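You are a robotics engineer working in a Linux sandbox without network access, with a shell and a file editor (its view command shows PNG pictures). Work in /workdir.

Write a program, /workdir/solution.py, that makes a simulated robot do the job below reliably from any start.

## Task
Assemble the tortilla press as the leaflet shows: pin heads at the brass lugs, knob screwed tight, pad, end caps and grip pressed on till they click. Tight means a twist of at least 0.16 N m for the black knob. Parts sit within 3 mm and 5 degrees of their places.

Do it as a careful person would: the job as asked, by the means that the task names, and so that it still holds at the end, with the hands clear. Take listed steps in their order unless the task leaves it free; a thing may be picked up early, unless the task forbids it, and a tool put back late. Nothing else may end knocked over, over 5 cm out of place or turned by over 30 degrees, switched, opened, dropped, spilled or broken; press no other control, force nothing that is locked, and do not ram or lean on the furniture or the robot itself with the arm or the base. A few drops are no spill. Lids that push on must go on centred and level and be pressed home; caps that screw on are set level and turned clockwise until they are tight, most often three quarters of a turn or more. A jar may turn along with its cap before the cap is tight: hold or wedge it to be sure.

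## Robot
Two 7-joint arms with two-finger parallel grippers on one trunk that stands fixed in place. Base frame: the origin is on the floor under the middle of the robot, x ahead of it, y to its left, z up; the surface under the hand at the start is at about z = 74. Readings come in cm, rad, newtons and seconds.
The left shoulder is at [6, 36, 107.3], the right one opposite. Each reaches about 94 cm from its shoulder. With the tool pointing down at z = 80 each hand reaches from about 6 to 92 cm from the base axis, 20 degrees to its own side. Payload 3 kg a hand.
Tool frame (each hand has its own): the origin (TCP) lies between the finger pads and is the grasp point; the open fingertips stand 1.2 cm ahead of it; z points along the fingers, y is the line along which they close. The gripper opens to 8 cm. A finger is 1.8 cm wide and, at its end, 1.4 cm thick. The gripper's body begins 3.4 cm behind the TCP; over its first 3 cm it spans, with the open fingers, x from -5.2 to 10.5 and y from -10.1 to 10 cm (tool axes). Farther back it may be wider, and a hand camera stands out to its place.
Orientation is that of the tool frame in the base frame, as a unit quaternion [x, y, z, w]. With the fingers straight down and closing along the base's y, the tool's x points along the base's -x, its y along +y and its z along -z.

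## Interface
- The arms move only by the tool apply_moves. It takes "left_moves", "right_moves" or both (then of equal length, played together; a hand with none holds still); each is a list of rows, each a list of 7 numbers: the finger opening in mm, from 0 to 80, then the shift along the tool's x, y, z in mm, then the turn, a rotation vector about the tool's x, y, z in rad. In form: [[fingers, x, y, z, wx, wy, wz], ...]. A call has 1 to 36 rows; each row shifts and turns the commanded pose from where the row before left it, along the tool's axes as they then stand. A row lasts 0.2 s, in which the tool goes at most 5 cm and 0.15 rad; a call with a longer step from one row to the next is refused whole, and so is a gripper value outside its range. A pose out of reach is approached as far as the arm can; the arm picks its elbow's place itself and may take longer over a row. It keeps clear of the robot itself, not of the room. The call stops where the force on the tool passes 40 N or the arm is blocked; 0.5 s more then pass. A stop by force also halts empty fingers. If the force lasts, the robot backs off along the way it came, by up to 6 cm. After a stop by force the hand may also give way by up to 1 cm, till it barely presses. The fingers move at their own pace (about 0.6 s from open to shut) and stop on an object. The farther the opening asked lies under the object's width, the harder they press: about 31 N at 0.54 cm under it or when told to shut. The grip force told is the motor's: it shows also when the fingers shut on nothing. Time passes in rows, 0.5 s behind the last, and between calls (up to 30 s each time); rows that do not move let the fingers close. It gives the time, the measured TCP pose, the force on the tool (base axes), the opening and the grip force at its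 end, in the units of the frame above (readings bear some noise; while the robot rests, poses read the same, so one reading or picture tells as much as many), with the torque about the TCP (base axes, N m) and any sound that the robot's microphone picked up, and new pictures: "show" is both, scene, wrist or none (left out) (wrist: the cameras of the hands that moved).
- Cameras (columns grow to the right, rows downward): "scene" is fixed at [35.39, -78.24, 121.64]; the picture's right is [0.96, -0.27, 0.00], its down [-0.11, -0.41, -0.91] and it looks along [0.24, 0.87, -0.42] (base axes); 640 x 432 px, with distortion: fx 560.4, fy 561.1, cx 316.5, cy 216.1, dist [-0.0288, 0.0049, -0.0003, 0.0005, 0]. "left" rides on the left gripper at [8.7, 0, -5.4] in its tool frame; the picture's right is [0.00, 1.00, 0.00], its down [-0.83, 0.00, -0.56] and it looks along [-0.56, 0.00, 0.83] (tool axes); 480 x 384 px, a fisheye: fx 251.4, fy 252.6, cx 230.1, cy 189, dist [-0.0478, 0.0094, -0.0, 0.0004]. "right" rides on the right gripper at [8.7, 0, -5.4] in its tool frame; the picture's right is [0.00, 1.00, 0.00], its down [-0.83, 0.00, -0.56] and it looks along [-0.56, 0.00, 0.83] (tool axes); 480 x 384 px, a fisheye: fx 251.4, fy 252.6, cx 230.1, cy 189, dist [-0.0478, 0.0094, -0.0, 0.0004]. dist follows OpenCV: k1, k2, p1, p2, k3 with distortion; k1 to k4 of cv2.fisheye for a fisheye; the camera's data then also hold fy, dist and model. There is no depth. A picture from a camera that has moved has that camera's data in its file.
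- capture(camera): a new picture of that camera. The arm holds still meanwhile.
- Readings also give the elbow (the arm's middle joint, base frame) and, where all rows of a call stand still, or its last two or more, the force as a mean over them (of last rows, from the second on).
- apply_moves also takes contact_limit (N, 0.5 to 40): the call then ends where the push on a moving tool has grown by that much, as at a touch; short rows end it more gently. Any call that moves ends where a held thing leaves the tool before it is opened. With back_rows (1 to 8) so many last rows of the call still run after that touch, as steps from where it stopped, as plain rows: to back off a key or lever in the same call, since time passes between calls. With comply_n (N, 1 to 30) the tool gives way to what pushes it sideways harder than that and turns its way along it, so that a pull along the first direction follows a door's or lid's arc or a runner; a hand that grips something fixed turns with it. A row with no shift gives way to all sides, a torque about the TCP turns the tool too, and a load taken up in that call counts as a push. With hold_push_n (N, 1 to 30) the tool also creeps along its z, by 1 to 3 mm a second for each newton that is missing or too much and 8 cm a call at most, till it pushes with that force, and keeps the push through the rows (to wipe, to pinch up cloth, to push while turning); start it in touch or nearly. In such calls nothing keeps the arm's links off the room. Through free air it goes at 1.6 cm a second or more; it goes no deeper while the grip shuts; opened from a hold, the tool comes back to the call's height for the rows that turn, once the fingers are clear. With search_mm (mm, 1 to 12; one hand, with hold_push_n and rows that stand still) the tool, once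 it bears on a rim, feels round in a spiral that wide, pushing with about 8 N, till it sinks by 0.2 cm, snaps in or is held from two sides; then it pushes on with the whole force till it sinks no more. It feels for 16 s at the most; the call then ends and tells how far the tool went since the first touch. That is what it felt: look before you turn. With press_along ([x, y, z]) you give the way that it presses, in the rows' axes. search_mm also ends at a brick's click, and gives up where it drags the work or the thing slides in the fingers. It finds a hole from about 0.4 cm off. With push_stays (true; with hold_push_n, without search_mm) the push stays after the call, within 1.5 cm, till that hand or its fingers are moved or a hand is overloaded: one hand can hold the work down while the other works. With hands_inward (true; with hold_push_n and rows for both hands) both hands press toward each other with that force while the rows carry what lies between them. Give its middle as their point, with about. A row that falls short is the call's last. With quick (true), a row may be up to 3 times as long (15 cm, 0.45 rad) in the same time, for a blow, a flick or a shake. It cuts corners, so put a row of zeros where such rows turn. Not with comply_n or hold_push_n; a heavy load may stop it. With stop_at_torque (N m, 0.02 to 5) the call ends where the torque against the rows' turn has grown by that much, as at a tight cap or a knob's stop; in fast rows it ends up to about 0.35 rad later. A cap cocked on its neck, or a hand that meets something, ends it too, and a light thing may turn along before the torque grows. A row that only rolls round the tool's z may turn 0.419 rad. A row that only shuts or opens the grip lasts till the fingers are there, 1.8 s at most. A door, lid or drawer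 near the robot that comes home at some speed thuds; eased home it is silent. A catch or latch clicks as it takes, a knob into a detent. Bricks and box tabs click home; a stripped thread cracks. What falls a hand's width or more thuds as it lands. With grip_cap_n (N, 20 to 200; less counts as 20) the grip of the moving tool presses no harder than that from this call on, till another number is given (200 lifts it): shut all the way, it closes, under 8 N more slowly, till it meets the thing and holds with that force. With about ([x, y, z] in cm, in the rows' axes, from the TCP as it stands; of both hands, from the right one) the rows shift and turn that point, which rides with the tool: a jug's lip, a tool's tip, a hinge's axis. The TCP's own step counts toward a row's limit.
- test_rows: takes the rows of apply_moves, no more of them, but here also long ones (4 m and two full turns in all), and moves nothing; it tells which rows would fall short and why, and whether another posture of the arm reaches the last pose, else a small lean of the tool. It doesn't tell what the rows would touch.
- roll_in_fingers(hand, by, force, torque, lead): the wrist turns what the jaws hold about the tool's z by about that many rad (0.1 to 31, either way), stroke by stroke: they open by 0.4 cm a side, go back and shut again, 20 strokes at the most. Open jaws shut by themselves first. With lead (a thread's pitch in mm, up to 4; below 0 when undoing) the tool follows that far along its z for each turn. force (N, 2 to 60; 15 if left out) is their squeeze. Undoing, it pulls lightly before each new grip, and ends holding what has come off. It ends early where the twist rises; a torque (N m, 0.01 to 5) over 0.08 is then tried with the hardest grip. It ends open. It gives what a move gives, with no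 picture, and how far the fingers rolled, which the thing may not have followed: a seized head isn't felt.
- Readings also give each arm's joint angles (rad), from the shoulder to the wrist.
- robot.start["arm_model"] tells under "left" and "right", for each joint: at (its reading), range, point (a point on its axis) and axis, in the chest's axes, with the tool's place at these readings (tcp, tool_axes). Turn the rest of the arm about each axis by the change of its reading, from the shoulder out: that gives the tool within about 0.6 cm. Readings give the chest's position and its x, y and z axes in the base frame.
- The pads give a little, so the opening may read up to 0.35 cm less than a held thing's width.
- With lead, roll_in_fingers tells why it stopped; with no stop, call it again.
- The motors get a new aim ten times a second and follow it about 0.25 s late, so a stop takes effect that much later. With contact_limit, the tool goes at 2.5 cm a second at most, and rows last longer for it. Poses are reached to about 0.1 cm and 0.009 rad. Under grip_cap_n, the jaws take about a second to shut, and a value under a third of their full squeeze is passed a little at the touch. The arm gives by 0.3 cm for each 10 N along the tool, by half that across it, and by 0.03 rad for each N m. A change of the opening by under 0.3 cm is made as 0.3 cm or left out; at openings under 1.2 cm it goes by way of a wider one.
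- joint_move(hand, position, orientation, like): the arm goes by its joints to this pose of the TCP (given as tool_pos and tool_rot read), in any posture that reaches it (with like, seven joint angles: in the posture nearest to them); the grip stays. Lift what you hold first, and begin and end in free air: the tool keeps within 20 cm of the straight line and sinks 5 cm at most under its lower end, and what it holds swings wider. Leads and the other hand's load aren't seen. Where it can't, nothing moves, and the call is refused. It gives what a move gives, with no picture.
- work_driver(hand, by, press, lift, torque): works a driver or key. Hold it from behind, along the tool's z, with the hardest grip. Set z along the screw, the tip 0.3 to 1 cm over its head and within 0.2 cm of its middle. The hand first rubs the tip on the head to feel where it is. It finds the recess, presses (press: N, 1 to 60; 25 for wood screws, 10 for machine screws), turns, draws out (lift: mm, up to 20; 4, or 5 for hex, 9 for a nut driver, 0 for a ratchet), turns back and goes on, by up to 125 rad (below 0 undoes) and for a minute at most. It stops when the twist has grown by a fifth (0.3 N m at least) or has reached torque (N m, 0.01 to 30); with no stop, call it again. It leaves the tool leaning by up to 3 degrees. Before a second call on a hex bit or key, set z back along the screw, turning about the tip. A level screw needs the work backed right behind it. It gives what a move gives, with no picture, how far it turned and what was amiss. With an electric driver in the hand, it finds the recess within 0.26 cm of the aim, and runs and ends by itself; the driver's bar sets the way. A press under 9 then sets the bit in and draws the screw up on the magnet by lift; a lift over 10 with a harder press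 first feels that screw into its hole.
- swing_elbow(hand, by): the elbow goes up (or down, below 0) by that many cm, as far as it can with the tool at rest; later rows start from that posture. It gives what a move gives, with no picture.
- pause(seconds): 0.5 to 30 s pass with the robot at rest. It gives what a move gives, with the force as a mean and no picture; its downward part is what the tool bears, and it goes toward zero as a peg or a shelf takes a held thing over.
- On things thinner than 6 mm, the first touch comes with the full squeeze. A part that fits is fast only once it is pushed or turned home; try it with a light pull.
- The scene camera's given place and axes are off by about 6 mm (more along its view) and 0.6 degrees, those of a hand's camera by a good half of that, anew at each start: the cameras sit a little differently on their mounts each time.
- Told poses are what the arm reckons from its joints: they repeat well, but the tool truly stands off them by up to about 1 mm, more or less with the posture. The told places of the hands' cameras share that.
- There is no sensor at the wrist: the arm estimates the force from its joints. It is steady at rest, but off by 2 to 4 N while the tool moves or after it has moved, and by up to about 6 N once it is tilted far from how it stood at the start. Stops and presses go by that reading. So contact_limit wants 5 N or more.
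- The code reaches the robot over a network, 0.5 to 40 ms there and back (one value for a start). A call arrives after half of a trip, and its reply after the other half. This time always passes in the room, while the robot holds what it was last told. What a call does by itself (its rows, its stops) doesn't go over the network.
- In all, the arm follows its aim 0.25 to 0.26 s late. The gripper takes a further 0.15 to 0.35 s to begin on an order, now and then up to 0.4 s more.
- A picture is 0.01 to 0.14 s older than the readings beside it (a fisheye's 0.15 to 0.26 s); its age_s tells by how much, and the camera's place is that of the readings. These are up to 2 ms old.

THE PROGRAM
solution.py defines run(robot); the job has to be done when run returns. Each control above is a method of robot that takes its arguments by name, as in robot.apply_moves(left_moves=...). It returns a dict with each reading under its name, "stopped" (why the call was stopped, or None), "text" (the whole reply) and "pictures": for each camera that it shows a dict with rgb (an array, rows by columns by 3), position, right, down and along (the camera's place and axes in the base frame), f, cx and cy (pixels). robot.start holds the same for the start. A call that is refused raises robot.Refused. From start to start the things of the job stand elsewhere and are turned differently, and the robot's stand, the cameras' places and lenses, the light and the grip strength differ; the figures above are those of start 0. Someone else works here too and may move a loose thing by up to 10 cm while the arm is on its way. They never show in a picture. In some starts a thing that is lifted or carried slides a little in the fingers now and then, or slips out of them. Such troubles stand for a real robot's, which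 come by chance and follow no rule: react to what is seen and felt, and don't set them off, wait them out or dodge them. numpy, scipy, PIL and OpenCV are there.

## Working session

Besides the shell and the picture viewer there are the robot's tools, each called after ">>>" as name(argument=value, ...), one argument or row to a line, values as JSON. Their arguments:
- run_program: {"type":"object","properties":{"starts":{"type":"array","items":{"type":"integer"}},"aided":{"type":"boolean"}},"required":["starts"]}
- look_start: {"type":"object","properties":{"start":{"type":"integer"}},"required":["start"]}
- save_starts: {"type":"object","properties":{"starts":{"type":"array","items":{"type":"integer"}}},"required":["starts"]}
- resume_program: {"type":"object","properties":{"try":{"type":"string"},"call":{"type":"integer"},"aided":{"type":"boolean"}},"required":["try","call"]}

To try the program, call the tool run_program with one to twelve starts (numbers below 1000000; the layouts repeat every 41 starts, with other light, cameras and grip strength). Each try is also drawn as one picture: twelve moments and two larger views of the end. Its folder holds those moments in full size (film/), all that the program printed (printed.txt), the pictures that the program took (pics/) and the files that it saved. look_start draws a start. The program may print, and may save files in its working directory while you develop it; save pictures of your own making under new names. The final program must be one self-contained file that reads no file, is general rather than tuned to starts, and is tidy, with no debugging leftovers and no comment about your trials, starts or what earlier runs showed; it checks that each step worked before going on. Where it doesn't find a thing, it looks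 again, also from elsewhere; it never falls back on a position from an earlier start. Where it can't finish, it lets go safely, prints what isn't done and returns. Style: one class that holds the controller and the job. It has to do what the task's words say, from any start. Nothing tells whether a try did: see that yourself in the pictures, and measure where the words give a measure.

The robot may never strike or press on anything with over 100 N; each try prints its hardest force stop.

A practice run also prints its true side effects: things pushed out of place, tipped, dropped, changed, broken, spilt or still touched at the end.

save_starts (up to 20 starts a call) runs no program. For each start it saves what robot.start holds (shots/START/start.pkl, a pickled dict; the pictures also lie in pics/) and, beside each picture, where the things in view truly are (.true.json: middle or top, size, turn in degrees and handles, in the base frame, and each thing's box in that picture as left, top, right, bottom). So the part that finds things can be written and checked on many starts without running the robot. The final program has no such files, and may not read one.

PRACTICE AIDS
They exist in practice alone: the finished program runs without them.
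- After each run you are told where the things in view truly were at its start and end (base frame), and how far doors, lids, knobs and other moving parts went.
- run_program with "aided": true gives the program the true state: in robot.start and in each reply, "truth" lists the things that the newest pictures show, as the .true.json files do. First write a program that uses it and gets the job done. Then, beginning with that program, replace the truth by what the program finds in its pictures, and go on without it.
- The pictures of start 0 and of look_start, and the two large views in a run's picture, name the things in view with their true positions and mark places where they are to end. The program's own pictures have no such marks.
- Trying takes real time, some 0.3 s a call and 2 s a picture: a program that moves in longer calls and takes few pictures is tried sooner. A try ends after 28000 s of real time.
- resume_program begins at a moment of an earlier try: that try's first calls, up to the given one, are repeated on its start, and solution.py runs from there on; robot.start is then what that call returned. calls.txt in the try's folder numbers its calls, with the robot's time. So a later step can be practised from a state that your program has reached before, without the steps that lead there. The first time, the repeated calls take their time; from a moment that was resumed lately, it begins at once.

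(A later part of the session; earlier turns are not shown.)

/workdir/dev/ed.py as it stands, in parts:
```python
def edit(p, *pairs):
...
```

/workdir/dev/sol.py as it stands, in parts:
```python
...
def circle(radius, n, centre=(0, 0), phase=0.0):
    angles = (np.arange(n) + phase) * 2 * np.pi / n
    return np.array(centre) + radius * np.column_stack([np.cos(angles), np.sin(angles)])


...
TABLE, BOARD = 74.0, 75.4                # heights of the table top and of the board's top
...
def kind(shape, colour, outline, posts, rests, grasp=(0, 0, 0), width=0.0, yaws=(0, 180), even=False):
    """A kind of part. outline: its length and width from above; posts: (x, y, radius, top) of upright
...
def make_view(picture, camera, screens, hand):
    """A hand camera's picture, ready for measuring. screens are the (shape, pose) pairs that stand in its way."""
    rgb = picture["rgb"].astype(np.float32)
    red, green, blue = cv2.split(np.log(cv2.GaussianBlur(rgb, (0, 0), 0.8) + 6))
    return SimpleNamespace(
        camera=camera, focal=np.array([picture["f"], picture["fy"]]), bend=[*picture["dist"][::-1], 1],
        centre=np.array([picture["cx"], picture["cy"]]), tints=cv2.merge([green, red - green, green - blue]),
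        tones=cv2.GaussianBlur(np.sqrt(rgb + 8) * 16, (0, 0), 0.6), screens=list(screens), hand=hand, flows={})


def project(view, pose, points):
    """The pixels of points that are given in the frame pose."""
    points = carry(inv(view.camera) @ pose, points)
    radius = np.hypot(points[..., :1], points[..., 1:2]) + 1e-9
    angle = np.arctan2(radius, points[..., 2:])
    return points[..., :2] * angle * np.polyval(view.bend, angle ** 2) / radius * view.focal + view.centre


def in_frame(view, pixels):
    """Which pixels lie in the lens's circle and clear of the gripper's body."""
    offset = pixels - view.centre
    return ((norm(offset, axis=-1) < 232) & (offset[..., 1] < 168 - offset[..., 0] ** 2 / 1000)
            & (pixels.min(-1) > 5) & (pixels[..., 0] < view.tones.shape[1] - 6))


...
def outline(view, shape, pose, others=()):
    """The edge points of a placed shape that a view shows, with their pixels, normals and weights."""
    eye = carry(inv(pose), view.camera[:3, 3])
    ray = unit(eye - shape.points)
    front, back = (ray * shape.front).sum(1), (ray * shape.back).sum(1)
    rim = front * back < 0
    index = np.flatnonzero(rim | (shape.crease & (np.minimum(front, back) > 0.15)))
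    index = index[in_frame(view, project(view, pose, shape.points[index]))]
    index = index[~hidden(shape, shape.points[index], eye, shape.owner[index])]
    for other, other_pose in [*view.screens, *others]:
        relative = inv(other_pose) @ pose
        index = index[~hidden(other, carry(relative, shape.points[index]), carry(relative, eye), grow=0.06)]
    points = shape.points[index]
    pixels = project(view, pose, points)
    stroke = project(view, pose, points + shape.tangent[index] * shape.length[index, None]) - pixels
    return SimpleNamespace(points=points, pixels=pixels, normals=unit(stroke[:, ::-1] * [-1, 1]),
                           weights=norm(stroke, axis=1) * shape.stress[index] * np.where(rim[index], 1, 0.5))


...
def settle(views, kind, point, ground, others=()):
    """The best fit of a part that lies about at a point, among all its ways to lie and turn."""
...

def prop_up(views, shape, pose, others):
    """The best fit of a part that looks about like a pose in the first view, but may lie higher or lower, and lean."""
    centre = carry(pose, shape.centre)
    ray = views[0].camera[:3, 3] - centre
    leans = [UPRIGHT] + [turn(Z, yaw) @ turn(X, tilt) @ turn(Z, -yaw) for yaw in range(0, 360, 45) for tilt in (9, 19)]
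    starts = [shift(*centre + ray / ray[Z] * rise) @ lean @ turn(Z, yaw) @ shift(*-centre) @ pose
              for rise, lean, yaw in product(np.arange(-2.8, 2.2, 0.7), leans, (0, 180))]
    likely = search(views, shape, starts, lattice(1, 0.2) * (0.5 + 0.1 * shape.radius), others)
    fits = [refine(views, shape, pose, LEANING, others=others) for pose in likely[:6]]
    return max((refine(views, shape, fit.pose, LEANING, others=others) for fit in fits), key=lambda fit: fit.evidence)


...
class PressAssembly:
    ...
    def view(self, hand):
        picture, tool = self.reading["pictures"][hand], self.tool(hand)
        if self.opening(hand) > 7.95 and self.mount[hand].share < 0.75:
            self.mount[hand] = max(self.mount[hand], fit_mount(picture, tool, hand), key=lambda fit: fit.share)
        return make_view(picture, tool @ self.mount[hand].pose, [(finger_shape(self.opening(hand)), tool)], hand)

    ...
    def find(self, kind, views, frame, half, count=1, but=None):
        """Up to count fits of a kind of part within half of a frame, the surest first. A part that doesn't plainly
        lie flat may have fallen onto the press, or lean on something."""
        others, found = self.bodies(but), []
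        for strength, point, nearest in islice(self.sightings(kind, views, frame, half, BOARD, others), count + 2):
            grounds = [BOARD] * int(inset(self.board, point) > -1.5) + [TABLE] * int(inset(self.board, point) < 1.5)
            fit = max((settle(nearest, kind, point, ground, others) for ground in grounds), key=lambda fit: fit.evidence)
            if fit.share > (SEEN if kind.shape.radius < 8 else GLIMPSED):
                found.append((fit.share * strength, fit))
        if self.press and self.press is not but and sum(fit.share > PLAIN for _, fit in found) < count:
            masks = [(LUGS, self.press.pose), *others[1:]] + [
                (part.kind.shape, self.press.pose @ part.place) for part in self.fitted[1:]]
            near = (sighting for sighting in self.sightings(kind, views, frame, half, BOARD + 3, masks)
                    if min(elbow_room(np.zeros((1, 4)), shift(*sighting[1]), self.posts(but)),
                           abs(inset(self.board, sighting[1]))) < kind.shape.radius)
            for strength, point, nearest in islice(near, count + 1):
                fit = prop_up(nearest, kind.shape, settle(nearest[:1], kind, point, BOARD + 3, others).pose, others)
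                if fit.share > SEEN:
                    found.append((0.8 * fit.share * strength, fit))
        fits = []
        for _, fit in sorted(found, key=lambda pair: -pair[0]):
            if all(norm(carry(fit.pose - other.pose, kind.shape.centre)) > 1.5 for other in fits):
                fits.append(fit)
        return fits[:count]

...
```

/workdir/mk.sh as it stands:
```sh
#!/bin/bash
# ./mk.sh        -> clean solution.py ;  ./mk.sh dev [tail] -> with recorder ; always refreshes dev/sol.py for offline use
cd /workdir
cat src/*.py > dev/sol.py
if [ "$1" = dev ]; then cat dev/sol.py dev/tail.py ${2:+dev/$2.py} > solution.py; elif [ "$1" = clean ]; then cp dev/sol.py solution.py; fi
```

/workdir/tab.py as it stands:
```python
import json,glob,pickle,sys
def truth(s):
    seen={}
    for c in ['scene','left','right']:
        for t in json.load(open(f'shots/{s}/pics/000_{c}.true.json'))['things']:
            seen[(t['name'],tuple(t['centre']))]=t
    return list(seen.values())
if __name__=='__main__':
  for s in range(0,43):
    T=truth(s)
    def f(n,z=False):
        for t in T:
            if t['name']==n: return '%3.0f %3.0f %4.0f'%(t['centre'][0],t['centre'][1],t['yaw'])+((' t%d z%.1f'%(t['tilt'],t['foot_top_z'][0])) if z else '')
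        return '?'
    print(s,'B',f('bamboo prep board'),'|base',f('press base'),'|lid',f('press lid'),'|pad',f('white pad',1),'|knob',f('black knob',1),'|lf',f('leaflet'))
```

```bash
cd /workdir && cat dev/ut.py && cat dev/tail.py && cat dev/x_drop1.py dev/x_drop.py && cat dev/t_find.py
```

```text
import sys,pickle,glob,time,json
sys.path.insert(0,'/workdir/dev'); sys.path.insert(0,'/workdir')
from sol import *
np.set_printoptions(precision=2,suppress=True,linewidth=170)
def toolpose(r,h):
    T=np.eye(4); T[:3,3]=r[h+'_tool_pos']; T[:3,:3]=Rotation.from_quat(r[h+'_tool_rot']).as_matrix(); return T
def view_of(pic,r,mount=None):
    h=min(('left','right'),key=lambda h:norm(np.array(r[h+'_tool_pos'])-pic['position']))
    T=toolpose(r,h)
    if mount is None: mount=fit_mount(pic,T,h).pose
    v=make_view(pic,T@mount,[(finger_shape(r[h+"_opening"]),T)],h); v.rgb=pic['rgb']; v.hand=h; v.tool=T; v.opening=r[h+'_opening']; return v
_M={}
def raw(path):
    x=pickle.load(open(path if path.endswith('.pkl') else path+'.pkl','rb'))
    if x['pic']['rgb'].ndim<3: x['pic']['rgb']=cv2.imdecode(x['pic']['rgb'],1)
    return x
def load(path,mount=None):
    x=raw(path); st=x.get('state'); h=st['hand']; d=path.rsplit('/',1)[0]; mount=st['mount']
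    if norm(mount[:3,3])<3:
        if (d,h) not in _M:
            y=raw(d+'/v00%d'%(1+(h=='right'))); _M[d,h]=fit_mount(y['pic'],toolpose(y['read'],h),h).pose
        mount=_M[d,h]
    v=view_of(x['pic'],x['read'],mount); v.truth=x['truth']; v.name=path.split('/')[-1][:4]; v.state=st; v.read=x['read']; v.pic=x['pic']; return v
def V(run,*ns,mount=None):
    d=glob.glob('/workdir/runs/%03d_*'%run)[0] if isinstance(run,int) else '/workdir/runs/'+(run if 'start' in run else run.replace('_','_start'))
    return [load('%s/v%03d'%(d,n),mount) for n in ns]
DEG=np.repeat([1,57.3],3)
def start_views(s):
    r=pickle.load(open(f'/workdir/shots/{s}/start.pkl','rb')); vs=[view_of(r['pictures'][h],r) for h in('left','right')]
    for v in vs: v.name=f'{s}{v.hand[0]}'
    return vs
def tile(v,uvs,size=(480,384),crop=True,label='',pad=24,gamma=.7):
    cols=[(0,255,0),(255,0,255),(0,255,255),(255,255,0)]
    if not isinstance(uvs,list): uvs=[uvs]
    al=np.vstack(uvs[:1]) if uvs else np.zeros((0,2)); al=al[(al[:,0]>0)&(al[:,0]<480)&(al[:,1]>0)&(al[:,1]<384)]
    if crop and len(al)>1: c=(al.min(0)+al.max(0))/2; k=(np.array(size)/(al.max(0)-al.min(0)+pad)).min()
    else: c=np.array([240,192]); k=size[0]/480
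    A=np.array([[-k,0,size[0]/2+k*c[0]],[0,-k,size[1]/2+k*c[1]]])
    t=cv2.warpAffine((255*(v.rgb/255.)**gamma).astype(np.uint8),A,size,flags=cv2.INTER_CUBIC)
    for i,uv in enumerate(uvs):
        for u in uv@A[:,:2].T+A[:,2]:
            x,y=int(round(u[0])),int(round(u[1]))
            if 0<=x<size[0]-1 and 0<=y<size[1]-1: t[y:y+1+(k>2),x:x+1+(k>2)]=cols[i%4]
    cv2.putText(t,(getattr(v,'name','')+' '+label),(3,13),0,.42,(255,255,0)); return t
def sheet(tiles,cols,out='/workdir/m0.png'):
    tiles=list(tiles)
    while len(tiles)%cols: tiles.append(tiles[0]*0)
    cv2.imwrite(out,np.vstack([np.hstack(tiles[i:i+cols]) for i in range(0,len(tiles),cols)])[...,::-1])
import os; os.chdir('/workdir')
from tab import truth
NAMES={'board':'bamboo prep board','base':'press base','lid':'press lid','lever':'press lever','grip':'wooden grip','knob':'black knob','pad':'white pad','pin':'steel pin','cap':'black end cap'}
def things(T,name): return [t for t in T if t['name']==NAMES[name]]
def err(name,pose,T):
    """error of the centre and of yaw against the nearest true thing"""
    c=carry(pose,KINDS[name].shape.centre); ts=things(T,name)
    if not ts: return None,None,None
    t=min(ts,key=lambda t:norm(c-t['centre'])); ax=pose[:3,0]
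    return c-t['centre'],(np.degrees(np.arctan2(ax[1],ax[0]))-t['yaw']-90+180)%360-180,t
def restof(name,pose): return int(np.argmax([r[2,:3]@pose[2,:3] for r in KINDS[name].rests]))
def true_pose(name,t):
    if name=='board': return shift(*t['centre'][:2],BOARD)@turn(Z,t['yaw']+90)
    K=KINDS[name]; P=turn(Z,t['yaw']+90); c=carry(P,K.shape.centre); P=shift(*(np.array(t['centre'])-c))@P
    if name in('base','board','lid'): P[2,3]=BOARD
    return P
def true_world(s):
    T=truth(s); w={n:[true_pose(n,t) for t in things(T,n)] for n in NAMES}
    loose=[SimpleNamespace(name=n,kind=KINDS[n],pose=p) for n in w if n not in('board','base') for p in w[n]]
    return w['board'][0],w['base'][0],loose
def job_of(v,press=None):
    st=v.state; j=PressAssembly.__new__(PressAssembly); j.board=st['board']; j.cradles=[]; j.clicks=0; j.held=None; j.reading=v.read
    j.loose=[SimpleNamespace(name=n,kind=KINDS[n],pose=p) for n,p in st['loose']]
    j.fitted=[SimpleNamespace(name=n,kind=KINDS[n],place=p,step=STEPS[k]) for k,(n,p) in enumerate(st['fitted'])]
    j.press=None if st['press'] is None else SimpleNamespace(name='press',kind=j.press_kind(),pose=st['press'] if press is None else press)
    if st['held']: j.held=SimpleNamespace(part=SimpleNamespace(name=st['held'][0],kind=KINDS[st['held'][0]]),hand=st['held'][1],hold=st['held'][2])
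    return j
def show(name,f,T):
    e,dy,t=err('base' if name=='press' else name,f.pose,T)
    if e is None: return 'share %.2f no truth'%f.share
    if name in('press','base'): e=e-[0,0,.6]
    return 'share %.2f ev %.0f rest %d err %s dyaw %.1f tilt %s'%(f.share,f.evidence,restof('base' if name=='press' else name,f.pose),e,dy,t['tilt'])


# ================= DEV RECORDER (never part of the final file) =================
import pickle, re, time, traceback, functools
np.set_printoptions(precision=2, suppress=True, linewidth=200)
_LOG = open('log.txt', 'w'); _S = SimpleNamespace(n=0, depth=0, truth=None, job=None, calls=0, views=0, t0=time.time())
def log(*a): print(' ' * _S.depth + ' '.join(str(x) for x in a), file=_LOG, flush=True)
_NAMES = {'press': 'press base', 'base': 'press base', 'lid': 'press lid', 'lever': 'press lever', 'grip': 'wooden grip', 'knob': 'black knob', 'pad': 'white pad', 'pin': 'steel pin', 'cap': 'black end cap'}
def _err(name, pose):
    ts = [t for t in (_S.truth or []) if t['name'] == _NAMES.get(name)]
    if not ts: return 'no truth'
    c = carry(pose, KINDS['base' if name == 'press' else name].shape.centre - ((0, 0, .6) if name in ('press', 'base') else 0))
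    t = min(ts, key=lambda t: norm(c - t['centre']))
    return 'err %s dyaw %.1f tilt %s' % (c - t['centre'], (np.degrees(np.arctan2(pose[1, 0], pose[0, 0])) - t['yaw'] + 90) % 360 - 180, t['tilt'])
class _Robot:
    def __init__(s, r): s.r = r; s.start = r.start; s.Refused = r.Refused; _S.truth = r.start.get('truth')
    def __getattr__(s, name):
        def call(**kw):
            rep = getattr(s.r, name)(**kw); _S.calls += 1
            if rep.get('pictures'): _S.truth = rep.get('truth')
            hand = kw.get('hand') or ('left' if 'left_moves' in kw else 'right')
            notes = [l[:150] for l in rep['text'].split('\n') if l.strip() and not re.match(r'(left_|right_|clock|chest|left joints|right joints|stops so|hardest|picture|truth)', l)]
            opts = {k: v for k, v in kw.items() if not k.endswith('moves') and k not in ('show', 'hand', 'position', 'orientation', 'like')}
            if name == 'joint_move': opts = 't %.0f elbow %s q3 %.2f' % (rep['clock'], np.round(rep[hand + '_elbow']), rep[hand + '_joint angles'][2])
            if notes or opts:
                log('.%d' % _S.calls, hand[0], name[:5], opts, 'at', np.array(rep[hand + '_tool_pos']), 'F', rep[hand + '_contact_force'], 'op', rep[hand + '_opening'], *notes)
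            return rep
        return call
def _wrap(name):
    f = getattr(PressAssembly, name)
    @functools.wraps(f)
    def g(self, *a, **k):
        what = [getattr(x, 'name', x) for x in a if isinstance(x, str) or hasattr(x, 'name')] if name != 'do_step' else [a[0], STEPS[a[0]].name]
        log('>', name, *what, '@%d' % _S.calls); _S.depth += 1
        try: return f(self, *a, **k)
        except RuntimeError as e:
            if not getattr(e, 'told', 0): log('!! SETBACK', e); e.told = 1
            raise
        finally: _S.depth -= 1
    setattr(PressAssembly, name, g)
for _n in 'thread_pin slip_on survey locate place_base do_step pick put_down move_aside tip_over roll_over line_up lower push_on slide_in press_grip inspect click_cap screw_knob recover set_right withdraw'.split():
    if hasattr(PressAssembly, _n): _wrap(_n)
def _after(name):
    def deco(h):
        f = getattr(PressAssembly, name)
        def g(self, *a, **k):
            r = f(self, *a, **k); h(self, r, *a, **k); return r
        setattr(PressAssembly, name, g)
    return deco
@_after('view')
def _(self, v, hand):
    _S.views += 1; v.name = 'v%03d' % _S.views; p = dict(self.reading['pictures'][hand]); p['rgb'] = cv2.imencode('.png', p['rgb'])[1]
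    state = dict(board=self.board, press=self.press and self.press.pose, fitted=[(q.name, q.place) for q in self.fitted], loose=[(q.name, q.pose) for q in self.loose],
                 held=self.held and (self.held.part.name, self.held.hand, self.held.hold), mount=self.mount[hand].pose, hand=hand)
    pickle.dump(dict(pic=p, truth=_S.truth, read={k: x for k, x in self.reading.items() if k not in ('pictures', 'truth')}, state=state), open(v.name + '.pkl', 'wb'))
_refit = refit
def refit(*a, **k):
    _S.fit = _refit(*a, **k)
    if a[1] is LUGS: _S.lugs = _S.fit
    return _S.fit
def _share(views, shape, pose, others=()): return '%s share %.2f' % ([v.name for v in views], judge(views, shape, pose, others).share)
@_after('track')
def _(self, r, part, views): log('track', part.name, _share(views, part.kind.shape, part.pose, self.bodies(part)), _err(part.name, part.pose))
@_after('measure')
def _(self, r, part, views, *a): log('measure', part.name, [v.name for v in views], 'share %.2f' % _S.fit.share, 'misfit', self.misfit(part) * np.repeat([1, 57.3], 3), _err(part.name, self.press.pose @ part.place))
@_after('sense_hold')
def _(self, r, v): log('hold', v.name, 'share %.2f' % _S.fit.share, min((untwist(self.held.hold @ g) * np.repeat([1, 57.3], 3) for g in self.held.part.kind.grasps), key=norm), _err(self.held.part.name, self.tool(v.hand) @ self.held.hold))
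@_after('find')
def _(self, r, kind, views, *a, **k):
    name = next((n for n in KINDS if KINDS[n] is kind), 'press')
    log('find', name, views[-1].name, *['| share %.2f at %s h %.0f up %.2f %s' % (f.share, f.pose[:3, 3], heading(f.pose), f.pose[2, 2], _err(name, f.pose)) for f in r])
@_after('track_press')
def _(self, r, views, *a): log("press", [v.name for v in views], 'share %.2f' % _S.lugs.share, 'at', self.press.pose[:2, 3], '%.1f' % heading(self.press.pose), _err('press', self.press.pose))
@_after('home_in')
def _(self, r, hand, goal):
    u = untwist(inv(goal) @ self.tool(hand)) * np.repeat([1, 57.3], 3)
    if norm(u[:3]) > .07 or norm(u[3:]) > .5: log('home_in', hand[0], u)
@_after('short_by')
def _(self, r, step): log('short_by %.2f' % r)
@_after('set_fingers')
def _(self, r, hand, op): log('fingers', hand[0], '%.1f' % op, r)
TRIES = 7
def dev_run(job): job.run()
def run(robot):
    job = PressAssembly(_Robot(robot))
    try: dev_run(job)
    except Exception: log(traceback.format_exc()); print(traceback.format_exc()[-700:])
    log('calls', _S.calls, 'views', _S.views, 'clock', job.reading['clock'], 'real %.0f' % (time.time() - _S.t0))
    print('setbacks:', [l.strip()[11:] for l in open('log.txt') if '!! SETBACK' in l])

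DROP = range(1, 9)

# deliberate drops on the way to the joint (practice of the recovery only)
_line_up = PressAssembly.line_up; _D = SimpleNamespace(done=set(), rng=None)
DROP = globals().get('DROP', range(9))
def _dropping(self, step):
    k = len(self.fitted)
    if k in DROP and k not in _D.done:
        _D.done.add(k)
        if _D.rng is None: _D.rng = np.random.default_rng(int(self.board[0, 3] * 1000))
        hand = self.held.hand; a = self.aim[hand]; b = self.seat_tool(step, 0)
        for f in np.arange(0, 1.01, .02):
            P = a @ twist(untwist(inv(a) @ b) * f)
            if apart(P, self.press.pose) < (_D.__dict__.setdefault(str(k), _D.rng.uniform(9, 17) if k == 0 else _D.rng.uniform(7, 15))): break
        low = carry(self.held.hold, self.held.part.kind.shape.corners)[:, Z].max()
        P = shift(z=BOARD + 11 + low - P[Z, 3]) @ P; way = unit((b - a)[:3, 3] * [1, 1, 0])
        self.travel(hand, shift(*-way * 3) @ P)
        self.fingers[hand] = self.opening(hand) + 1.5
        log('TESTDROP', step.name, 'from', (inv(self.press.pose) @ P)[:2, 3])
        try: self.drive(hand, [shift(*way * 2) @ P], 1.3)
        except RuntimeError: pass
        self.lose_hold(); self.drive(hand, [self.aim[hand]] * 5); self.look(hand)
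        for t in _S.truth or []:
            if t['name'] == _NAMES[step.name]: log('LANDED', step.name, carry(inv(self.press.pose), t['centre']), 'tilt', t['tilt'])
        raise RuntimeError('test drop')
    return _line_up(self, step)
PressAssembly.line_up = _dropping
TRIES = 8

# deliberate drops on the way to the joint (practice of the recovery only)
_line_up = PressAssembly.line_up; _D = SimpleNamespace(done=set(), rng=None)
DROP = globals().get('DROP', range(9))
def _dropping(self, step):
    k = len(self.fitted)
    if k in DROP and k not in _D.done:
        _D.done.add(k)
        if _D.rng is None: _D.rng = np.random.default_rng(int(self.board[0, 3] * 1000))
        hand = self.held.hand; a = self.aim[hand]; b = self.seat_tool(step, 0)
        for f in np.arange(0, 1.01, .02):
            P = a @ twist(untwist(inv(a) @ b) * f)
            if apart(P, self.press.pose) < (_D.__dict__.setdefault(str(k), _D.rng.uniform(9, 17) if k == 0 else _D.rng.uniform(7, 15))): break
        low = carry(self.held.hold, self.held.part.kind.shape.corners)[:, Z].max()
        P = shift(z=BOARD + 11 + low - P[Z, 3]) @ P; way = unit((b - a)[:3, 3] * [1, 1, 0])
        self.travel(hand, shift(*-way * 3) @ P)
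        self.fingers[hand] = self.opening(hand) + 1.5
        log('TESTDROP', step.name, 'from', (inv(self.press.pose) @ P)[:2, 3])
        try: self.drive(hand, [shift(*way * 2) @ P], 1.3)
        except RuntimeError: pass
        self.lose_hold(); self.drive(hand, [self.aim[hand]] * 5); self.look(hand)
        for t in _S.truth or []:
            if t['name'] == _NAMES[step.name]: log('LANDED', step.name, carry(inv(self.press.pose), t['centre']), 'tilt', t['tilt'])
        raise RuntimeError('test drop')
    return _line_up(self, step)
PressAssembly.line_up = _dropping
TRIES = 8
# regression of find() on recorded close looks: t_find.py names [glob]
from ut import *
import re
from multiprocessing import Pool
names=sys.argv[1].split(',')
def one(a):
    d,name,n,old=a
    vs=V(d,n-1,n); j=job_of(vs[1]); P=[p for p in j.loose if p.name==name]
    tool=vs[1].tool; part=min(P,key=lambda p:apart(p.pose,tool)) if P else None
    if not part: return None
    mid=shift(*carry(part.pose,part.kind.shape.centre)-part.pose[:3,3])@part.pose
    f=j.find(part.kind,vs,mid,(14,14),but=part)
    if not f: return '%s %s v%d none (old %s)'%(d,name,n,old)
    e,dy,t=err(name,f[0].pose,vs[1].truth)
    if e is None: return None
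    bad=norm(e[:2])>.3 or abs(e[2])>.09
    return ('%s %s v%d %s (old %s)'%(d,name,n,show(name,f[0],vs[1].truth),old)) if bad else 'ok'
A=[]
for d in sorted(glob.glob('/workdir/runs/'+(sys.argv[2] if len(sys.argv)>2 else '03[235]*'))):
    L=open(d+'/log.txt').read().split('\n')
    for i,l in enumerate(L):
        m=re.match(r'\s*find (\w+) v(\d+)(?: \| share (\S+))?',l)
        if m and m.group(1) in names and any('> locate' in x for x in L[max(0,i-4):i]) and int(m.group(2))>5 and 'survey' not in L[i-1]: A.append((d.split('/')[-1],m.group(1),int(m.group(2)),m.group(3)))
with Pool(os.cpu_count()) as p: R=p.map(one,A)
print(sum(r=='ok' for r in R),'ok of',len(R)); print('\n'.join(r for r in R if r and r!='ok'))
```

```bash
cd /workdir && ls; cat lg; ./lg 036_23 | tail -60 | cut -c1-200
```

```text
dev
lg
m0.png
m1.png
mk.sh
pics
py
runs
shots
solution.py
src
src_033
src_035
start0
tab.py
#!/bin/bash
# lg run from to : condensed log
f=/workdir/runs/${1%_*}_start${1#*_}/log.txt
grep -v "joint t" $f | sed -e 's/stopped in row \([0-9]*\) ([a-z]* hand): the force on the tool changed.*/TOUCH row \1/' -e "s/apply {'contact_limit': \([0-9]*\)}/cl\1/" -e "s/\['\(v[0-9]*\)'\]/\1/" -e 's/  */ /g' | sed -n "${2:-1},${3:-9999}p" | cut -c1-${4:-190}
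 > survey @1010
 find press v188 | share 0.49 at [50.4 0.39 75.4 ] h 93 up 1.00 err [ 0. -0.01 0. ] dyaw 0.6 tilt 0
 find grip v188 | share 0.56 at [ 54.66 -14. 76.7 ] h 66 up 1.00 err [ 1.17 0.32 -2.2 ] dyaw -13.4 tilt 124
 !! SETBACK the grip had to be searched for
> recover @1028
 > locate press @1028
 find press v190 | share 0.51 at [50.44 0.39 75.4 ] h 93 up 1.00 err [ 0.04 -0.01 0. ] dyaw 0.6 tilt 0
 measure lid ['v189', 'v190'] share 0.60 misfit [ 0.12 -0.02 -0. 0. 0. -0.18] err [-0.01 0.02 -0. ] dyaw 0.3 tilt 0
 measure lever ['v189', 'v190'] share 0.66 misfit [-0.05 -0.05 -0. 0. -0. 0.21] err [-0.03 -0.04 -0. ] dyaw -0.3 tilt 90
 press ['v189', 'v190'] share 0.48 at [50.41 0.31] 92.5 err [ 0.01 -0.09 0. ] dyaw 0.5 tilt 0
> do_step 8 grip @1039
 > locate grip @1039
 find grip v192
 > survey @1050
 find press v195 | share 0.50 at [50.42 0.38 75.4 ] h 93 up 1.00 err [ 0.02 -0.02 0. ] dyaw 0.7 tilt 0
 find grip v195 | share 0.56 at [ 54.57 -13.78 76.7 ] h 65 up 1.00 err [ 1.07 0.53 -2.2 ] dyaw -13.7 tilt 124
 !! SETBACK the grip had to be searched for
> recover @1068
 > locate press @1068
 find press v197 | share 0.51 at [50.42 0.35 75.4 ] h 93 up 1.00 err [ 0.02 -0.05 0. ] dyaw 0.6 tilt 0
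 measure lid ['v196', 'v197'] share 0.59 misfit [ 0.09 -0.02 -0. 0. 0. -0.1 ] err [-0.03 -0.04 -0. ] dyaw 0.4 tilt 0
 measure lever ['v196', 'v197'] share 0.67 misfit [-0.06 -0.05 -0. 0. -0. 0.21] err [-0.05 -0.07 -0. ] dyaw -0.3 tilt 90
 press ['v196', 'v197'] share 0.49 at [50.39 0.29] 92.5 err [-0.01 -0.11 0. ] dyaw 0.5 tilt 0
> do_step 8 grip @1079
 > locate grip @1079
 find grip v199
 > survey @1090
 find press v202 | share 0.50 at [50.4 0.41 75.4 ] h 93 up 1.00 err [-0. 0.01 0. ] dyaw 0.6 tilt 0
 find grip v202 | share 0.56 at [ 54.58 -13.8 76.7 ] h 65 up 1.00 err [ 1.08 0.52 -2.2 ] dyaw -13.7 tilt 124
 !! SETBACK the grip had to be searched for
> recover @1108
 > locate press @1108
 find press v204 | share 0.51 at [50.43 0.38 75.4 ] h 93 up 1.00 err [ 0.03 -0.02 0. ] dyaw 0.6 tilt 0
 measure lid ['v203', 'v204'] share 0.60 misfit [ 0.1 -0.03 -0. 0. 0. -0.18] err [-0.02 -0.01 -0. ] dyaw 0.3 tilt 0
 measure lever ['v203', 'v204'] share 0.68 misfit [-0.07 -0.06 -0. 0. -0. 0.21] err [-0.05 -0.06 -0. ] dyaw -0.3 tilt 90
 press ['v203', 'v204'] share 0.49 at [50.39 0.31] 92.5 err [-0.01 -0.09 0. ] dyaw 0.5 tilt 0
> do_step 8 grip @1119
 > locate grip @1119
 find grip v206 | share 0.51 at [50.88 -4.35 78.01] h -89 up 0.99 err [-2.62 9.93 -0.89] dyaw -167.7 tilt 124
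 find grip v208 | share 0.45 at [50.34 3.76 78.87] h -89 up 0.98 err [-3.16 18.04 -0.03] dyaw -166.8 tilt 124
 find grip v210
 > survey @1149
 find press v213 | share 0.49 at [50.41 0.38 75.4 ] h 93 up 1.00 err [ 0.01 -0.02 0. ] dyaw 0.6 tilt 0
 find grip v213 | share 0.57 at [ 54.51 -13.81 76.7 ] h 66 up 1.00 err [ 1.01 0.5 -2.2 ] dyaw -13.2 tilt 124
 !! SETBACK the grip had to be searched for
> recover @1164
 > locate press @1164
 find press v215 | share 0.51 at [50.43 0.39 75.4 ] h 93 up 1.00 err [ 0.03 -0.01 0. ] dyaw 0.7 tilt 0
 measure lid ['v214', 'v215'] share 0.58 misfit [ 0.09 -0.02 -0. 0. 0. -0.19] err [-0.03 -0.01 -0. ] dyaw 0.3 tilt 0
 measure lever ['v214', 'v215'] share 0.66 misfit [-0.02 -0.06 -0. 0. -0. 0.17] err [-0.05 -0.01 -0. ] dyaw -0.3 tilt 90
 press ['v214', 'v215'] share 0.50 at [50.39 0.31] 92.5 err [-0.01 -0.09 0. ] dyaw 0.5 tilt 0
> do_step 8 grip @1175
 > locate grip @1175
 find grip v217
 > survey @1186
 find press v220 | share 0.49 at [50.42 0.37 75.4 ] h 93 up 1.00 err [ 0.02 -0.03 0. ] dyaw 0.6 tilt 0
 find grip v220 | share 0.57 at [ 54.53 -13.8 76.7 ] h 66 up 1.00 err [ 1.04 0.51 -2.2 ] dyaw -13.3 tilt 124
 !! SETBACK the grip had to be searched for
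> withdraw @1204
calls 1208 views 220 clock 2510.4 real 2609
```

```bash
cd /workdir && cat dev/ed.py && nproc && ./py - <<'EOF'
from ed import edit
edit('b',
("screens=list(screens), hand=hand, flows={})", "screens=list(screens), hand=hand, flows={},\n        ignored=np.zeros(rgb.shape[:2], np.uint8))"),
("""    index = index[in_frame(view, project(view, pose, shape.points[index]))]
""","""    index = index[in_frame(view, project(view, pose, shape.points[index]))]
    index = index[view.ignored[tuple(project(view, pose, shape.points[index]).round().astype(int).T[::-1])] == 0]
"""),
('''def prop_up(views, shape, pose, others):
    """The best fit of a part that looks about like a pose in the first view, but may lie higher or lower, and lean."""
''','''def apart_from(view, bodies):
    """The view without the edges that placed shapes account for."""
    ignored = view.ignored.copy()
    for shape, pose in bodies:
        edge = outline(view, shape, pose, [body for body in bodies if body[0] is not shape])
        for x, y in edge.pixels.round().astype(int):
            cv2.circle(ignored, (x, y), 3, 1, -1)
    return SimpleNamespace(**{**vars(view), "ignored": ignored})


def prop_up(views, shape, pose, others):
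    """The best fit of a part that looks about like a pose in the first view, but may lie higher or lower, and lean."""
'''),
("for tilt in (9, 19)]","for tilt in (9, 20, 34)]"))
edit('d',
("""                fit = prop_up(nearest, kind.shape, settle(nearest[:1], kind, point, BOARD + 3, others).pose, others)
""","""                nearest = [apart_from(view, others) for view in nearest]
                fit = prop_up(nearest, kind.shape, settle(nearest[:1], kind, point, BOARD + 3, others).pose, others)
"""))
EOF
./mk.sh lib; grep -n "find \(grip\|pin\|pad\|cap\|knob\|lever\)" runs/036_*/log.txt | awk '{print}' | grep -v "up 1.00 err \[ *-\?0\.[0-2][0-9]* \+-\?0\.[0-2][0-9]* \+-\?0\.[0-1]\?[0-9]* *\]" | cut -c6-150 | head -90
```

```text
def edit(p, *pairs):
    p='/workdir/src/'+{'a':'a_geometry','b':'b_seeing','c':'c_planning','d':'d_job'}[p]+'.py'
    s=open(p).read()
    for a,b in pairs:
        if isinstance(a,tuple):
            assert s.count(a[0])==1,(s.count(a[0]),a[0])
            i=s.index(a[0]); j=s.index(a[1],i); s=s[:i]+b+s[j:]
        else:
            assert s.count(a)==1,(s.count(a),a); s=s.replace(a,b)
    open(p,'w').write(s)
2
036_start10/log.txt:74:  find pin v020 | share 0.53 at [ 59.4  -26.54  77.  ] h 90 up 1.00 err [ 0.   -0.01 -0.  ] dyaw 179.9 tilt 90
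036_start10/log.txt:96:  find pin v026 | share 0.37 at [ 47.4  -29.91  77.  ] h 90 up 1.00 err [-5.51 -3.38 -0.  ] dyaw -179.7 tilt 90
036_start10/log.txt:102:  find pin v030 | share 0.63 at [ 50.95 -30.45  81.65] h 91 up 0.94 err [-2.05 -3.94  4.5 ] dyaw -177.6 tilt 90
036_start10/log.txt:111:   find grip v033 | share 0.72 at [ 72.68 -31.43  76.7 ] h -0 up 1.00 err [-0.    0.07 -0.  ] dyaw -0.2 tilt 90
036_start10/log.txt:257:  find pad v072 | share 0.79 at [52.5  1.3 75.4] h -143 up 1.00 err [ 0.  0. -0.] dyaw 179.1 tilt 0
036_start10/log.txt:338:  find knob v092
036_start10/log.txt:348:   find knob v095 | share 0.61 at [56.1  19.   76.97] h 81 up -0.00 err [ 0.04 -0.02 -0.03] dyaw -89.9 tilt 90
036_start10/log.txt:349:   find pin v095 | share 0.39 at [ 53.06 -15.3   77.  ] h -66 up 1.00 err [-0.68 -0.31  0.9 ] dyaw 19.5 tilt 95
036_start10/log.txt:350:   find cap v095 | share 0.57 at [ 74.21 -23.54  76.2 ] h -98 up 1.00 err [-0.3   0.04 -0.  ] dyaw 82.7 tilt 90
036_start10/log.txt:364:  find knob v099 | share 0.56 at [56.13 18.88 76.97] h -92 up 0.00 err [ 0.08 -0.12 -0.03] dyaw -90.5 tilt 90
036_start10/log.txt:381:  find knob v103 | share 0.63 at [59.23 24.44 76.97] h -100 up -0.00 err [-0.1  -0.01  0.07] dyaw 89.6 tilt 90
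036_start10/log.txt:575:  find pin v149 | share 0.56 at [55.01 16.3  76.3 ] h 177 up 1.00 err [-0.    0.03 -0.03] dyaw -169.2 tilt 95
036_start12/log.txt:10: find knob v005 | share 0.51 at [49.   25.84 75.57] h -102 up 0.00 err [ 0.02 -0.13  0.07] dyaw -92.5 tilt 90
036_start12/log.txt:63:  find pin v017 | share 0.57 at [ 53.7  -24.02  77.  ] h 88 up 1.00 err [-0.02  0.    0.  ] dyaw 180.0 tilt 90
036_start12/log.txt:84:  find pin v023 | share 0.38 at [ 55.57 -12.01  76.3 ] h 101 up 1.00 err [ 0.43  0.17 -0.03] dyaw -15.9 tilt 95
036_start12/log.txt:293:  find pad v078 | share 0.62 at [58.25  7.79 77.2 ] h 155 up -1.00 err [-0.05 -0.01 -0.  ] dyaw -0.1 tilt 180
036_start12/log.txt:296:  find pad v080 | share 0.71 at [58.27  7.73 77.2 ] h 155 up -1.00 err [-0.03 -0.07 -0.  ] dyaw -0.3 tilt 180
036_start12/log.txt:313:  find pad v084 | share 0.69 at [59.85 19.01 77.2 ] h 78 up -1.00 err [ 0.05 -0.09 -0.  ] dyaw 180.0 tilt 180
036_start12/log.txt:330:  find pad v088 | share 0.72 at [59.87 19.02 77.2 ] h -102 up -1.00 err [ 0.07 -0.08 -0.  ] dyaw 179.9 tilt 180
036_start12/log.txt:346:  find pad v092 | share 0.68 at [59.37 19.19 76.55] h 125 up 0.00 err [ 0.05 -0.08  0.05] dyaw -179.1 tilt 90
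036_start12/log.txt:407:  find knob v106 | share 0.46 at [49.13 25.82 75.57] h -76 up 0.00 err [ 0.15 -0.14  0.07] dyaw -92.9 tilt 90
036_start12/log.txt:423:  find knob v110 | share 0.60 at [60.2  26.98 76.97] h -105 up -0.00 err [-0.04 -0.07  0.07] dyaw -89.4 tilt 90
036_start12/log.txt:463:  find knob v120 | share 0.66 at [63.    9.39 75.4 ] h -61 up 1.00 err [-0.   -0.11 -0.02] dyaw 107.4 tilt 0
036_start12/log.txt:694:  find pin v171 | share 0.58 at [ 60.63 -10.86  76.3 ] h -70 up 1.00 err [-0.29  0.16 -1.63] dyaw -61.3 tilt 64
036_start12/log.txt:696:  find pin v173 | share 0.52 at [ 62.4  -15.27  76.3 ] h 109 up 1.00 err [-0.05  0.11 -1.63] dyaw 117.9 tilt 64
036_start12/log.txt:835:  find cap v192 | share 0.75 at [ 71.27 -13.37  76.3 ] h -64 up 0.00 err [-0.03  0.13  0.02] dyaw 40.5 tilt 180
036_start12/log.txt:837:  find cap v194 | share 0.77 at [ 71.27 -13.39  76.3 ] h -3 up 0.00 err [-0.03  0.11  0.02] dyaw 103.5 tilt 180
036_start12/log.txt:853:  find cap v198 | share 0.75 at [ 61.86 -35.06  76.3 ] h 178 up -0.00 err [0.06 0.04 0.02] dyaw -62.3 tilt 180
036_start12/log.txt:1004:  find grip v234 | share 0.43 at [49.99 -7.23 75.3 ] h 88 up 1.00 err [52.69 59.09 74.  ] dyaw -127.9 tilt 90
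036_start12/log.txt:1007:  find grip v236 | share 0.61 at [50.27 -4.52 75.3 ] h -92 up 1.00 err [52.97 61.76 74.  ] dyaw 51.8 tilt 90
036_start12/log.txt:1009:  find grip v238 | share 0.58 at [50.25 -4.83 75.3 ] h -92 up 1.00 err [52.95 61.45 74.  ] dyaw 52.0 tilt 90
036_start12/log.txt:1025:  find grip v242 | share 0.65 at [50.22 -5.05 75.3 ] h 88 up 1.00 err [52.92 61.26 74.  ] dyaw -128.1 tilt 90
036_start12/log.txt:1041:  find grip v246 | share 0.66 at [50.21 -5.68 75.3 ] h 88 up 1.00 err [52.91 60.64 74.  ] dyaw -128.2 tilt 90
036_start12/log.txt:1057:  find grip v250 | share 0.60 at [50.25 -4.34 75.3 ] h 88 up 1.00 err [52.95 61.98 74.  ] dyaw -128.0 tilt 90
036_start12/log.txt:1073:  find grip v254 | share 0.65 at [50.22 -5.11 75.3 ] h 88 up 1.00 err [52.92 61.2  74.  ] dyaw -128.1 tilt 90
036_start12/log.txt:1089:  find grip v258 | share 0.61 at [50.3  -3.74 75.3 ] h -92 up 1.00 err [53.   62.55 74.  ] dyaw 51.8 tilt 90
036_start12/log.txt:1105:  find grip v262 | share 0.63 at [50.24 -5.35 75.3 ] h -92 up 1.00 err [52.94 60.93 74.  ] dyaw 52.0 tilt 90
036_start18/log.txt:88:  find pin v023 | share 0.68 at [ 46.76 -11.44  81.22] h 96 up 0.99 err [-5.3  -2.73  4.95] dyaw -91.7 tilt 95
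036_start18/log.txt:201:  find cap v051 | share 0.68 at [60.1  -9.96 76.2 ] h -88 up 1.00 err [0.   0.02 0.  ] dyaw 91.0 tilt 90
036_start18/log.txt:241:  find cap v061 | share 0.70 at [52.89 -4.85 76.2 ] h -80 up 1.00 err [-0.   -0.06  0.  ] dyaw -0.3 tilt 90
036_start18/log.txt:304:  find pad v078 | share 0.47 at [48.95  6.76 77.38] h -88 up 0.05 no truth
036_start18/log.txt:307:  find pad v080
036_start18/log.txt:313:   find lever v083 | share 0.56 at [ 57.76 -30.37  76.2 ] h 0 up 1.00 no truth
036_start18/log.txt:314:   find grip v083 | share 0.75 at [ 64.51 -23.37  76.7 ] h -0 up 1.00 no truth
036_start18/log.txt:315:   find knob v083 | share 0.76 at [46.82 31.72 75.4 ] h 100 up 1.00 no truth
036_start18/log.txt:316:   find pad v083 | share 0.66 at [36.68 27.25 75.8 ] h -61 up -1.00 no truth
036_start18/log.txt:317:   find pin v083 | share 0.54 at [ 44.81 -18.62  76.3 ] h 87 up 1.00 no truth
036_start18/log.txt:318:   find cap v083 | share 0.57 at [ 66.17 -15.4   76.2 ] h -82 up 1.00 no truth
036_start18/log.txt:332:  find pad v087 | share 0.71 at [36.7  27.19 75.8 ] h 119 up -1.00 no truth
036_start18/log.txt:349:  find pad v091 | share 0.74 at [62.78 29.1  77.2 ] h -100 up -1.00 err [-0.02 -0.   -0.  ] dyaw 0.2 tilt 180
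036_start18/log.txt:365:  find pad v095 | share 0.70 at [62.17 29.27 76.55] h -119 up -0.00 err [0.06 0.   0.05] dyaw -0.8 tilt 90
036_start18/log.txt:466:  find knob v122 | share 0.69 at [52.2  23.39 75.4 ] h -100 up 1.00 err [ 0.   -0.01 -0.02] dyaw 108.8 tilt 0
036_start18/log.txt:487:  find knob v127 | share 0.62 at [52.2  23.37 75.4 ] h -160 up 1.00 err [-0.   -0.03 -0.02] dyaw 48.6 tilt 0
036_start18/log.txt:507:  find knob v132 | share 0.70 at [52.2 23.4 75.4] h -120 up 1.00 err [-0.    0.   -0.02] dyaw 88.9 tilt 0
036_start18/log.txt:547:  find knob v142 | share 0.63 at [52.2 23.4 75.4] h 120 up 1.00 err [-0.   -0.   -0.02] dyaw -30.8 tilt 0
036_start18/log.txt:584:  find knob v151 | share 0.53 at [52.43 26.28 76.97] h -78 up 0.00 err [ 0.15 -0.01 -0.03] dyaw 90.7 tilt 90
036_start18/log.txt:586:  find knob v153 | share 0.57 at [52.41 26.29 76.97] h -89 up 0.00 err [ 0.13 -0.   -0.03] dyaw 90.6 tilt 90
036_start19/log.txt:10: find grip v005 | share 0.82 at [ 68.06 -31.6   76.7 ] h -0 up 1.00 err [ 0.37 -0.1  -0.  ] dyaw -0.3 tilt 90
036_start19/log.txt:41:   find grip v011 | share 0.81 at [ 68.06 -31.62  76.7 ] h -1 up 1.00 err [ 0.38 -0.12 -0.  ] dyaw -0.6 tilt 90
036_start19/log.txt:126:  find pin v032 | share 0.59 at [ 66.62 -11.82  77.  ] h -155 up 1.00 err [10.12 11.4   0.  ] dyaw -65.0 tilt 90
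036_start19/log.txt:129:  find pin v034 | share 0.59 at [ 76.24 -14.77  81.33] h 100 up 1.00 err [21.44 11.72  4.35] dyaw -170.1 tilt 90
036_start19/log.txt:132:  find pin v036 | share 0.43 at [66.54 -0.1  80.5 ] h -86 up 0.94 err [12.16 21.84  2.94] dyaw 0.4 tilt 90
036_start19/log.txt:140:   find lever v039 | share 0.62 at [ 61.22 -38.62  76.2 ] h 66 up 0.00 err [ 0.22 -0.12 -0.  ] dyaw -0.6 tilt 90
036_start19/log.txt:141:   find grip v039 | share 0.80 at [ 68.06 -31.65  76.7 ] h -1 up 1.00 err [ 0.38 -0.15 -0.  ] dyaw -0.6 tilt 90
036_start19/log.txt:142:   find knob v039 | share 0.67 at [45.93 25.8  75.4 ] h 0 up 1.00 err [ 0.03 -0.   -0.02] dyaw -173.7 tilt 0
036_start19/log.txt:144:   find pin v039 | share 0.54 at [ 54.73 -26.65  77.  ] h 89 up 1.00 err [ 0.35 -0.12 -0.  ] dyaw 179.4 tilt 90 | share 0
036_start19/log.txt:145:   find cap v039 | share 0.57 at [ 69.91 -23.69  76.2 ] h 82 up 1.00 err [ 0.42 -0.08  0.  ] dyaw -99.2 tilt 90 | share 0
036_start19/log.txt:230:   find grip v064 | share 0.80 at [ 68.08 -31.59  76.7 ] h -0 up 1.00 err [ 0.39 -0.09 -0.  ] dyaw -0.4 tilt 90
036_start19/log.txt:233:   find pin v064 | share 0.44 at [65.56 -0.04 78.04] h -93 up 0.96 err [16.13  8.56 -0.73] dyaw -36.8 tilt 90
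036_start19/log.txt:247:  find cap v068 | share 0.57 at [ 58.11 -22.9   76.2 ] h 3 up 1.00 err [0.12 0.   0.  ] dyaw -94.5 tilt 90
036_start19/log.txt:314:  find pad v085 | share 0.57 at [ 58.51 -11.98  76.94] h 3 up 1.00 err [ 46.73 -11.18  62.94] dyaw -79.4 tilt 180
036_start19/log.txt:316:  find pad v087
036_start19/log.txt:324:   find lever v090 | share 0.62 at [ 61.2  -38.62  76.2 ] h 67 up 0.00 no truth
036_start19/log.txt:325:   find grip v090 | share 0.80 at [ 68.06 -31.64  76.7 ] h -1 up 1.00 no truth
036_start19/log.txt:326:   find knob v090 | share 0.68 at [45.91 25.8  75.4 ] h 120 up 1.00 no truth
036_start19/log.txt:327:   find pad v090 | share 0.51 at [65.63  0.43 78.6 ] h -0 up -0.10 no truth
036_start19/log.txt:328:   find pin v090 | share 0.38 at [40.45 44.18 80.17] h -90 up 0.99 no truth
036_start19/log.txt:329:   find cap v090 | share 0.60 at [ 65.47 -17.83  76.2 ] h -19 up 1.00 no truth
036_start19/log.txt:343:  find pad v094 | share 0.46 at [ 58.21 -11.14  78.03] h 94 up -0.15 no truth
036_start19/log.txt:347:  find pad v096 | share 0.53 at [63.41 -7.91 77.02] h -116 up 0.99 no truth
036_start19/log.txt:350:  find pad v098 | share 0.39 at [78.15 -6.84 80.48] h 102 up 0.95 no truth
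036_start19/log.txt:358:   find lever v101 | share 0.61 at [ 61.17 -38.65  76.2 ] h 73 up 0.00 err [ 0.17 -0.15 -0.  ] dyaw -0.7 tilt 90
036_start19/log.txt:359:   find grip v101 | share 0.80 at [ 68.06 -31.67  76.7 ] h -1 up 1.00 err [ 0.37 -0.17 -0.  ] dyaw -0.6 tilt 90
036_start19/log.txt:361:   find pad v101 | share 0.47 at [66.01  0.51 79.32] h -22 up -0.06 err [55.04  0.96 64.37] dyaw 142.2 tilt 180
036_start19/log.txt:362:   find pin v101 | share 0.36 at [40.01 47.07 75.6 ] h -90 up 1.00 err [-9.4  55.64 -3.5 ] dyaw -35.3 tilt 90
036_start19/log.txt:363:   find cap v101 | share 0.61 at [ 65.49 -17.85  76.2 ] h -19 up 1.00 err [ 0.3  -0.06  0.  ] dyaw 86.1 tilt 90
036_start19/log.txt:377:  find pad v105 | share 0.45 at [75.53  7.88 80.46] h 93 up 0.35 no truth
036_start19/log.txt:380:  find pad v107
036_start19/log.txt:387:   find lever v110 | share 0.62 at [ 61.24 -38.63  76.2 ] h -1 up 1.00 no truth
036_start19/log.txt:388:   find grip v110 | share 0.80 at [ 68.04 -31.63  76.7 ] h -0 up 1.00 no truth
```

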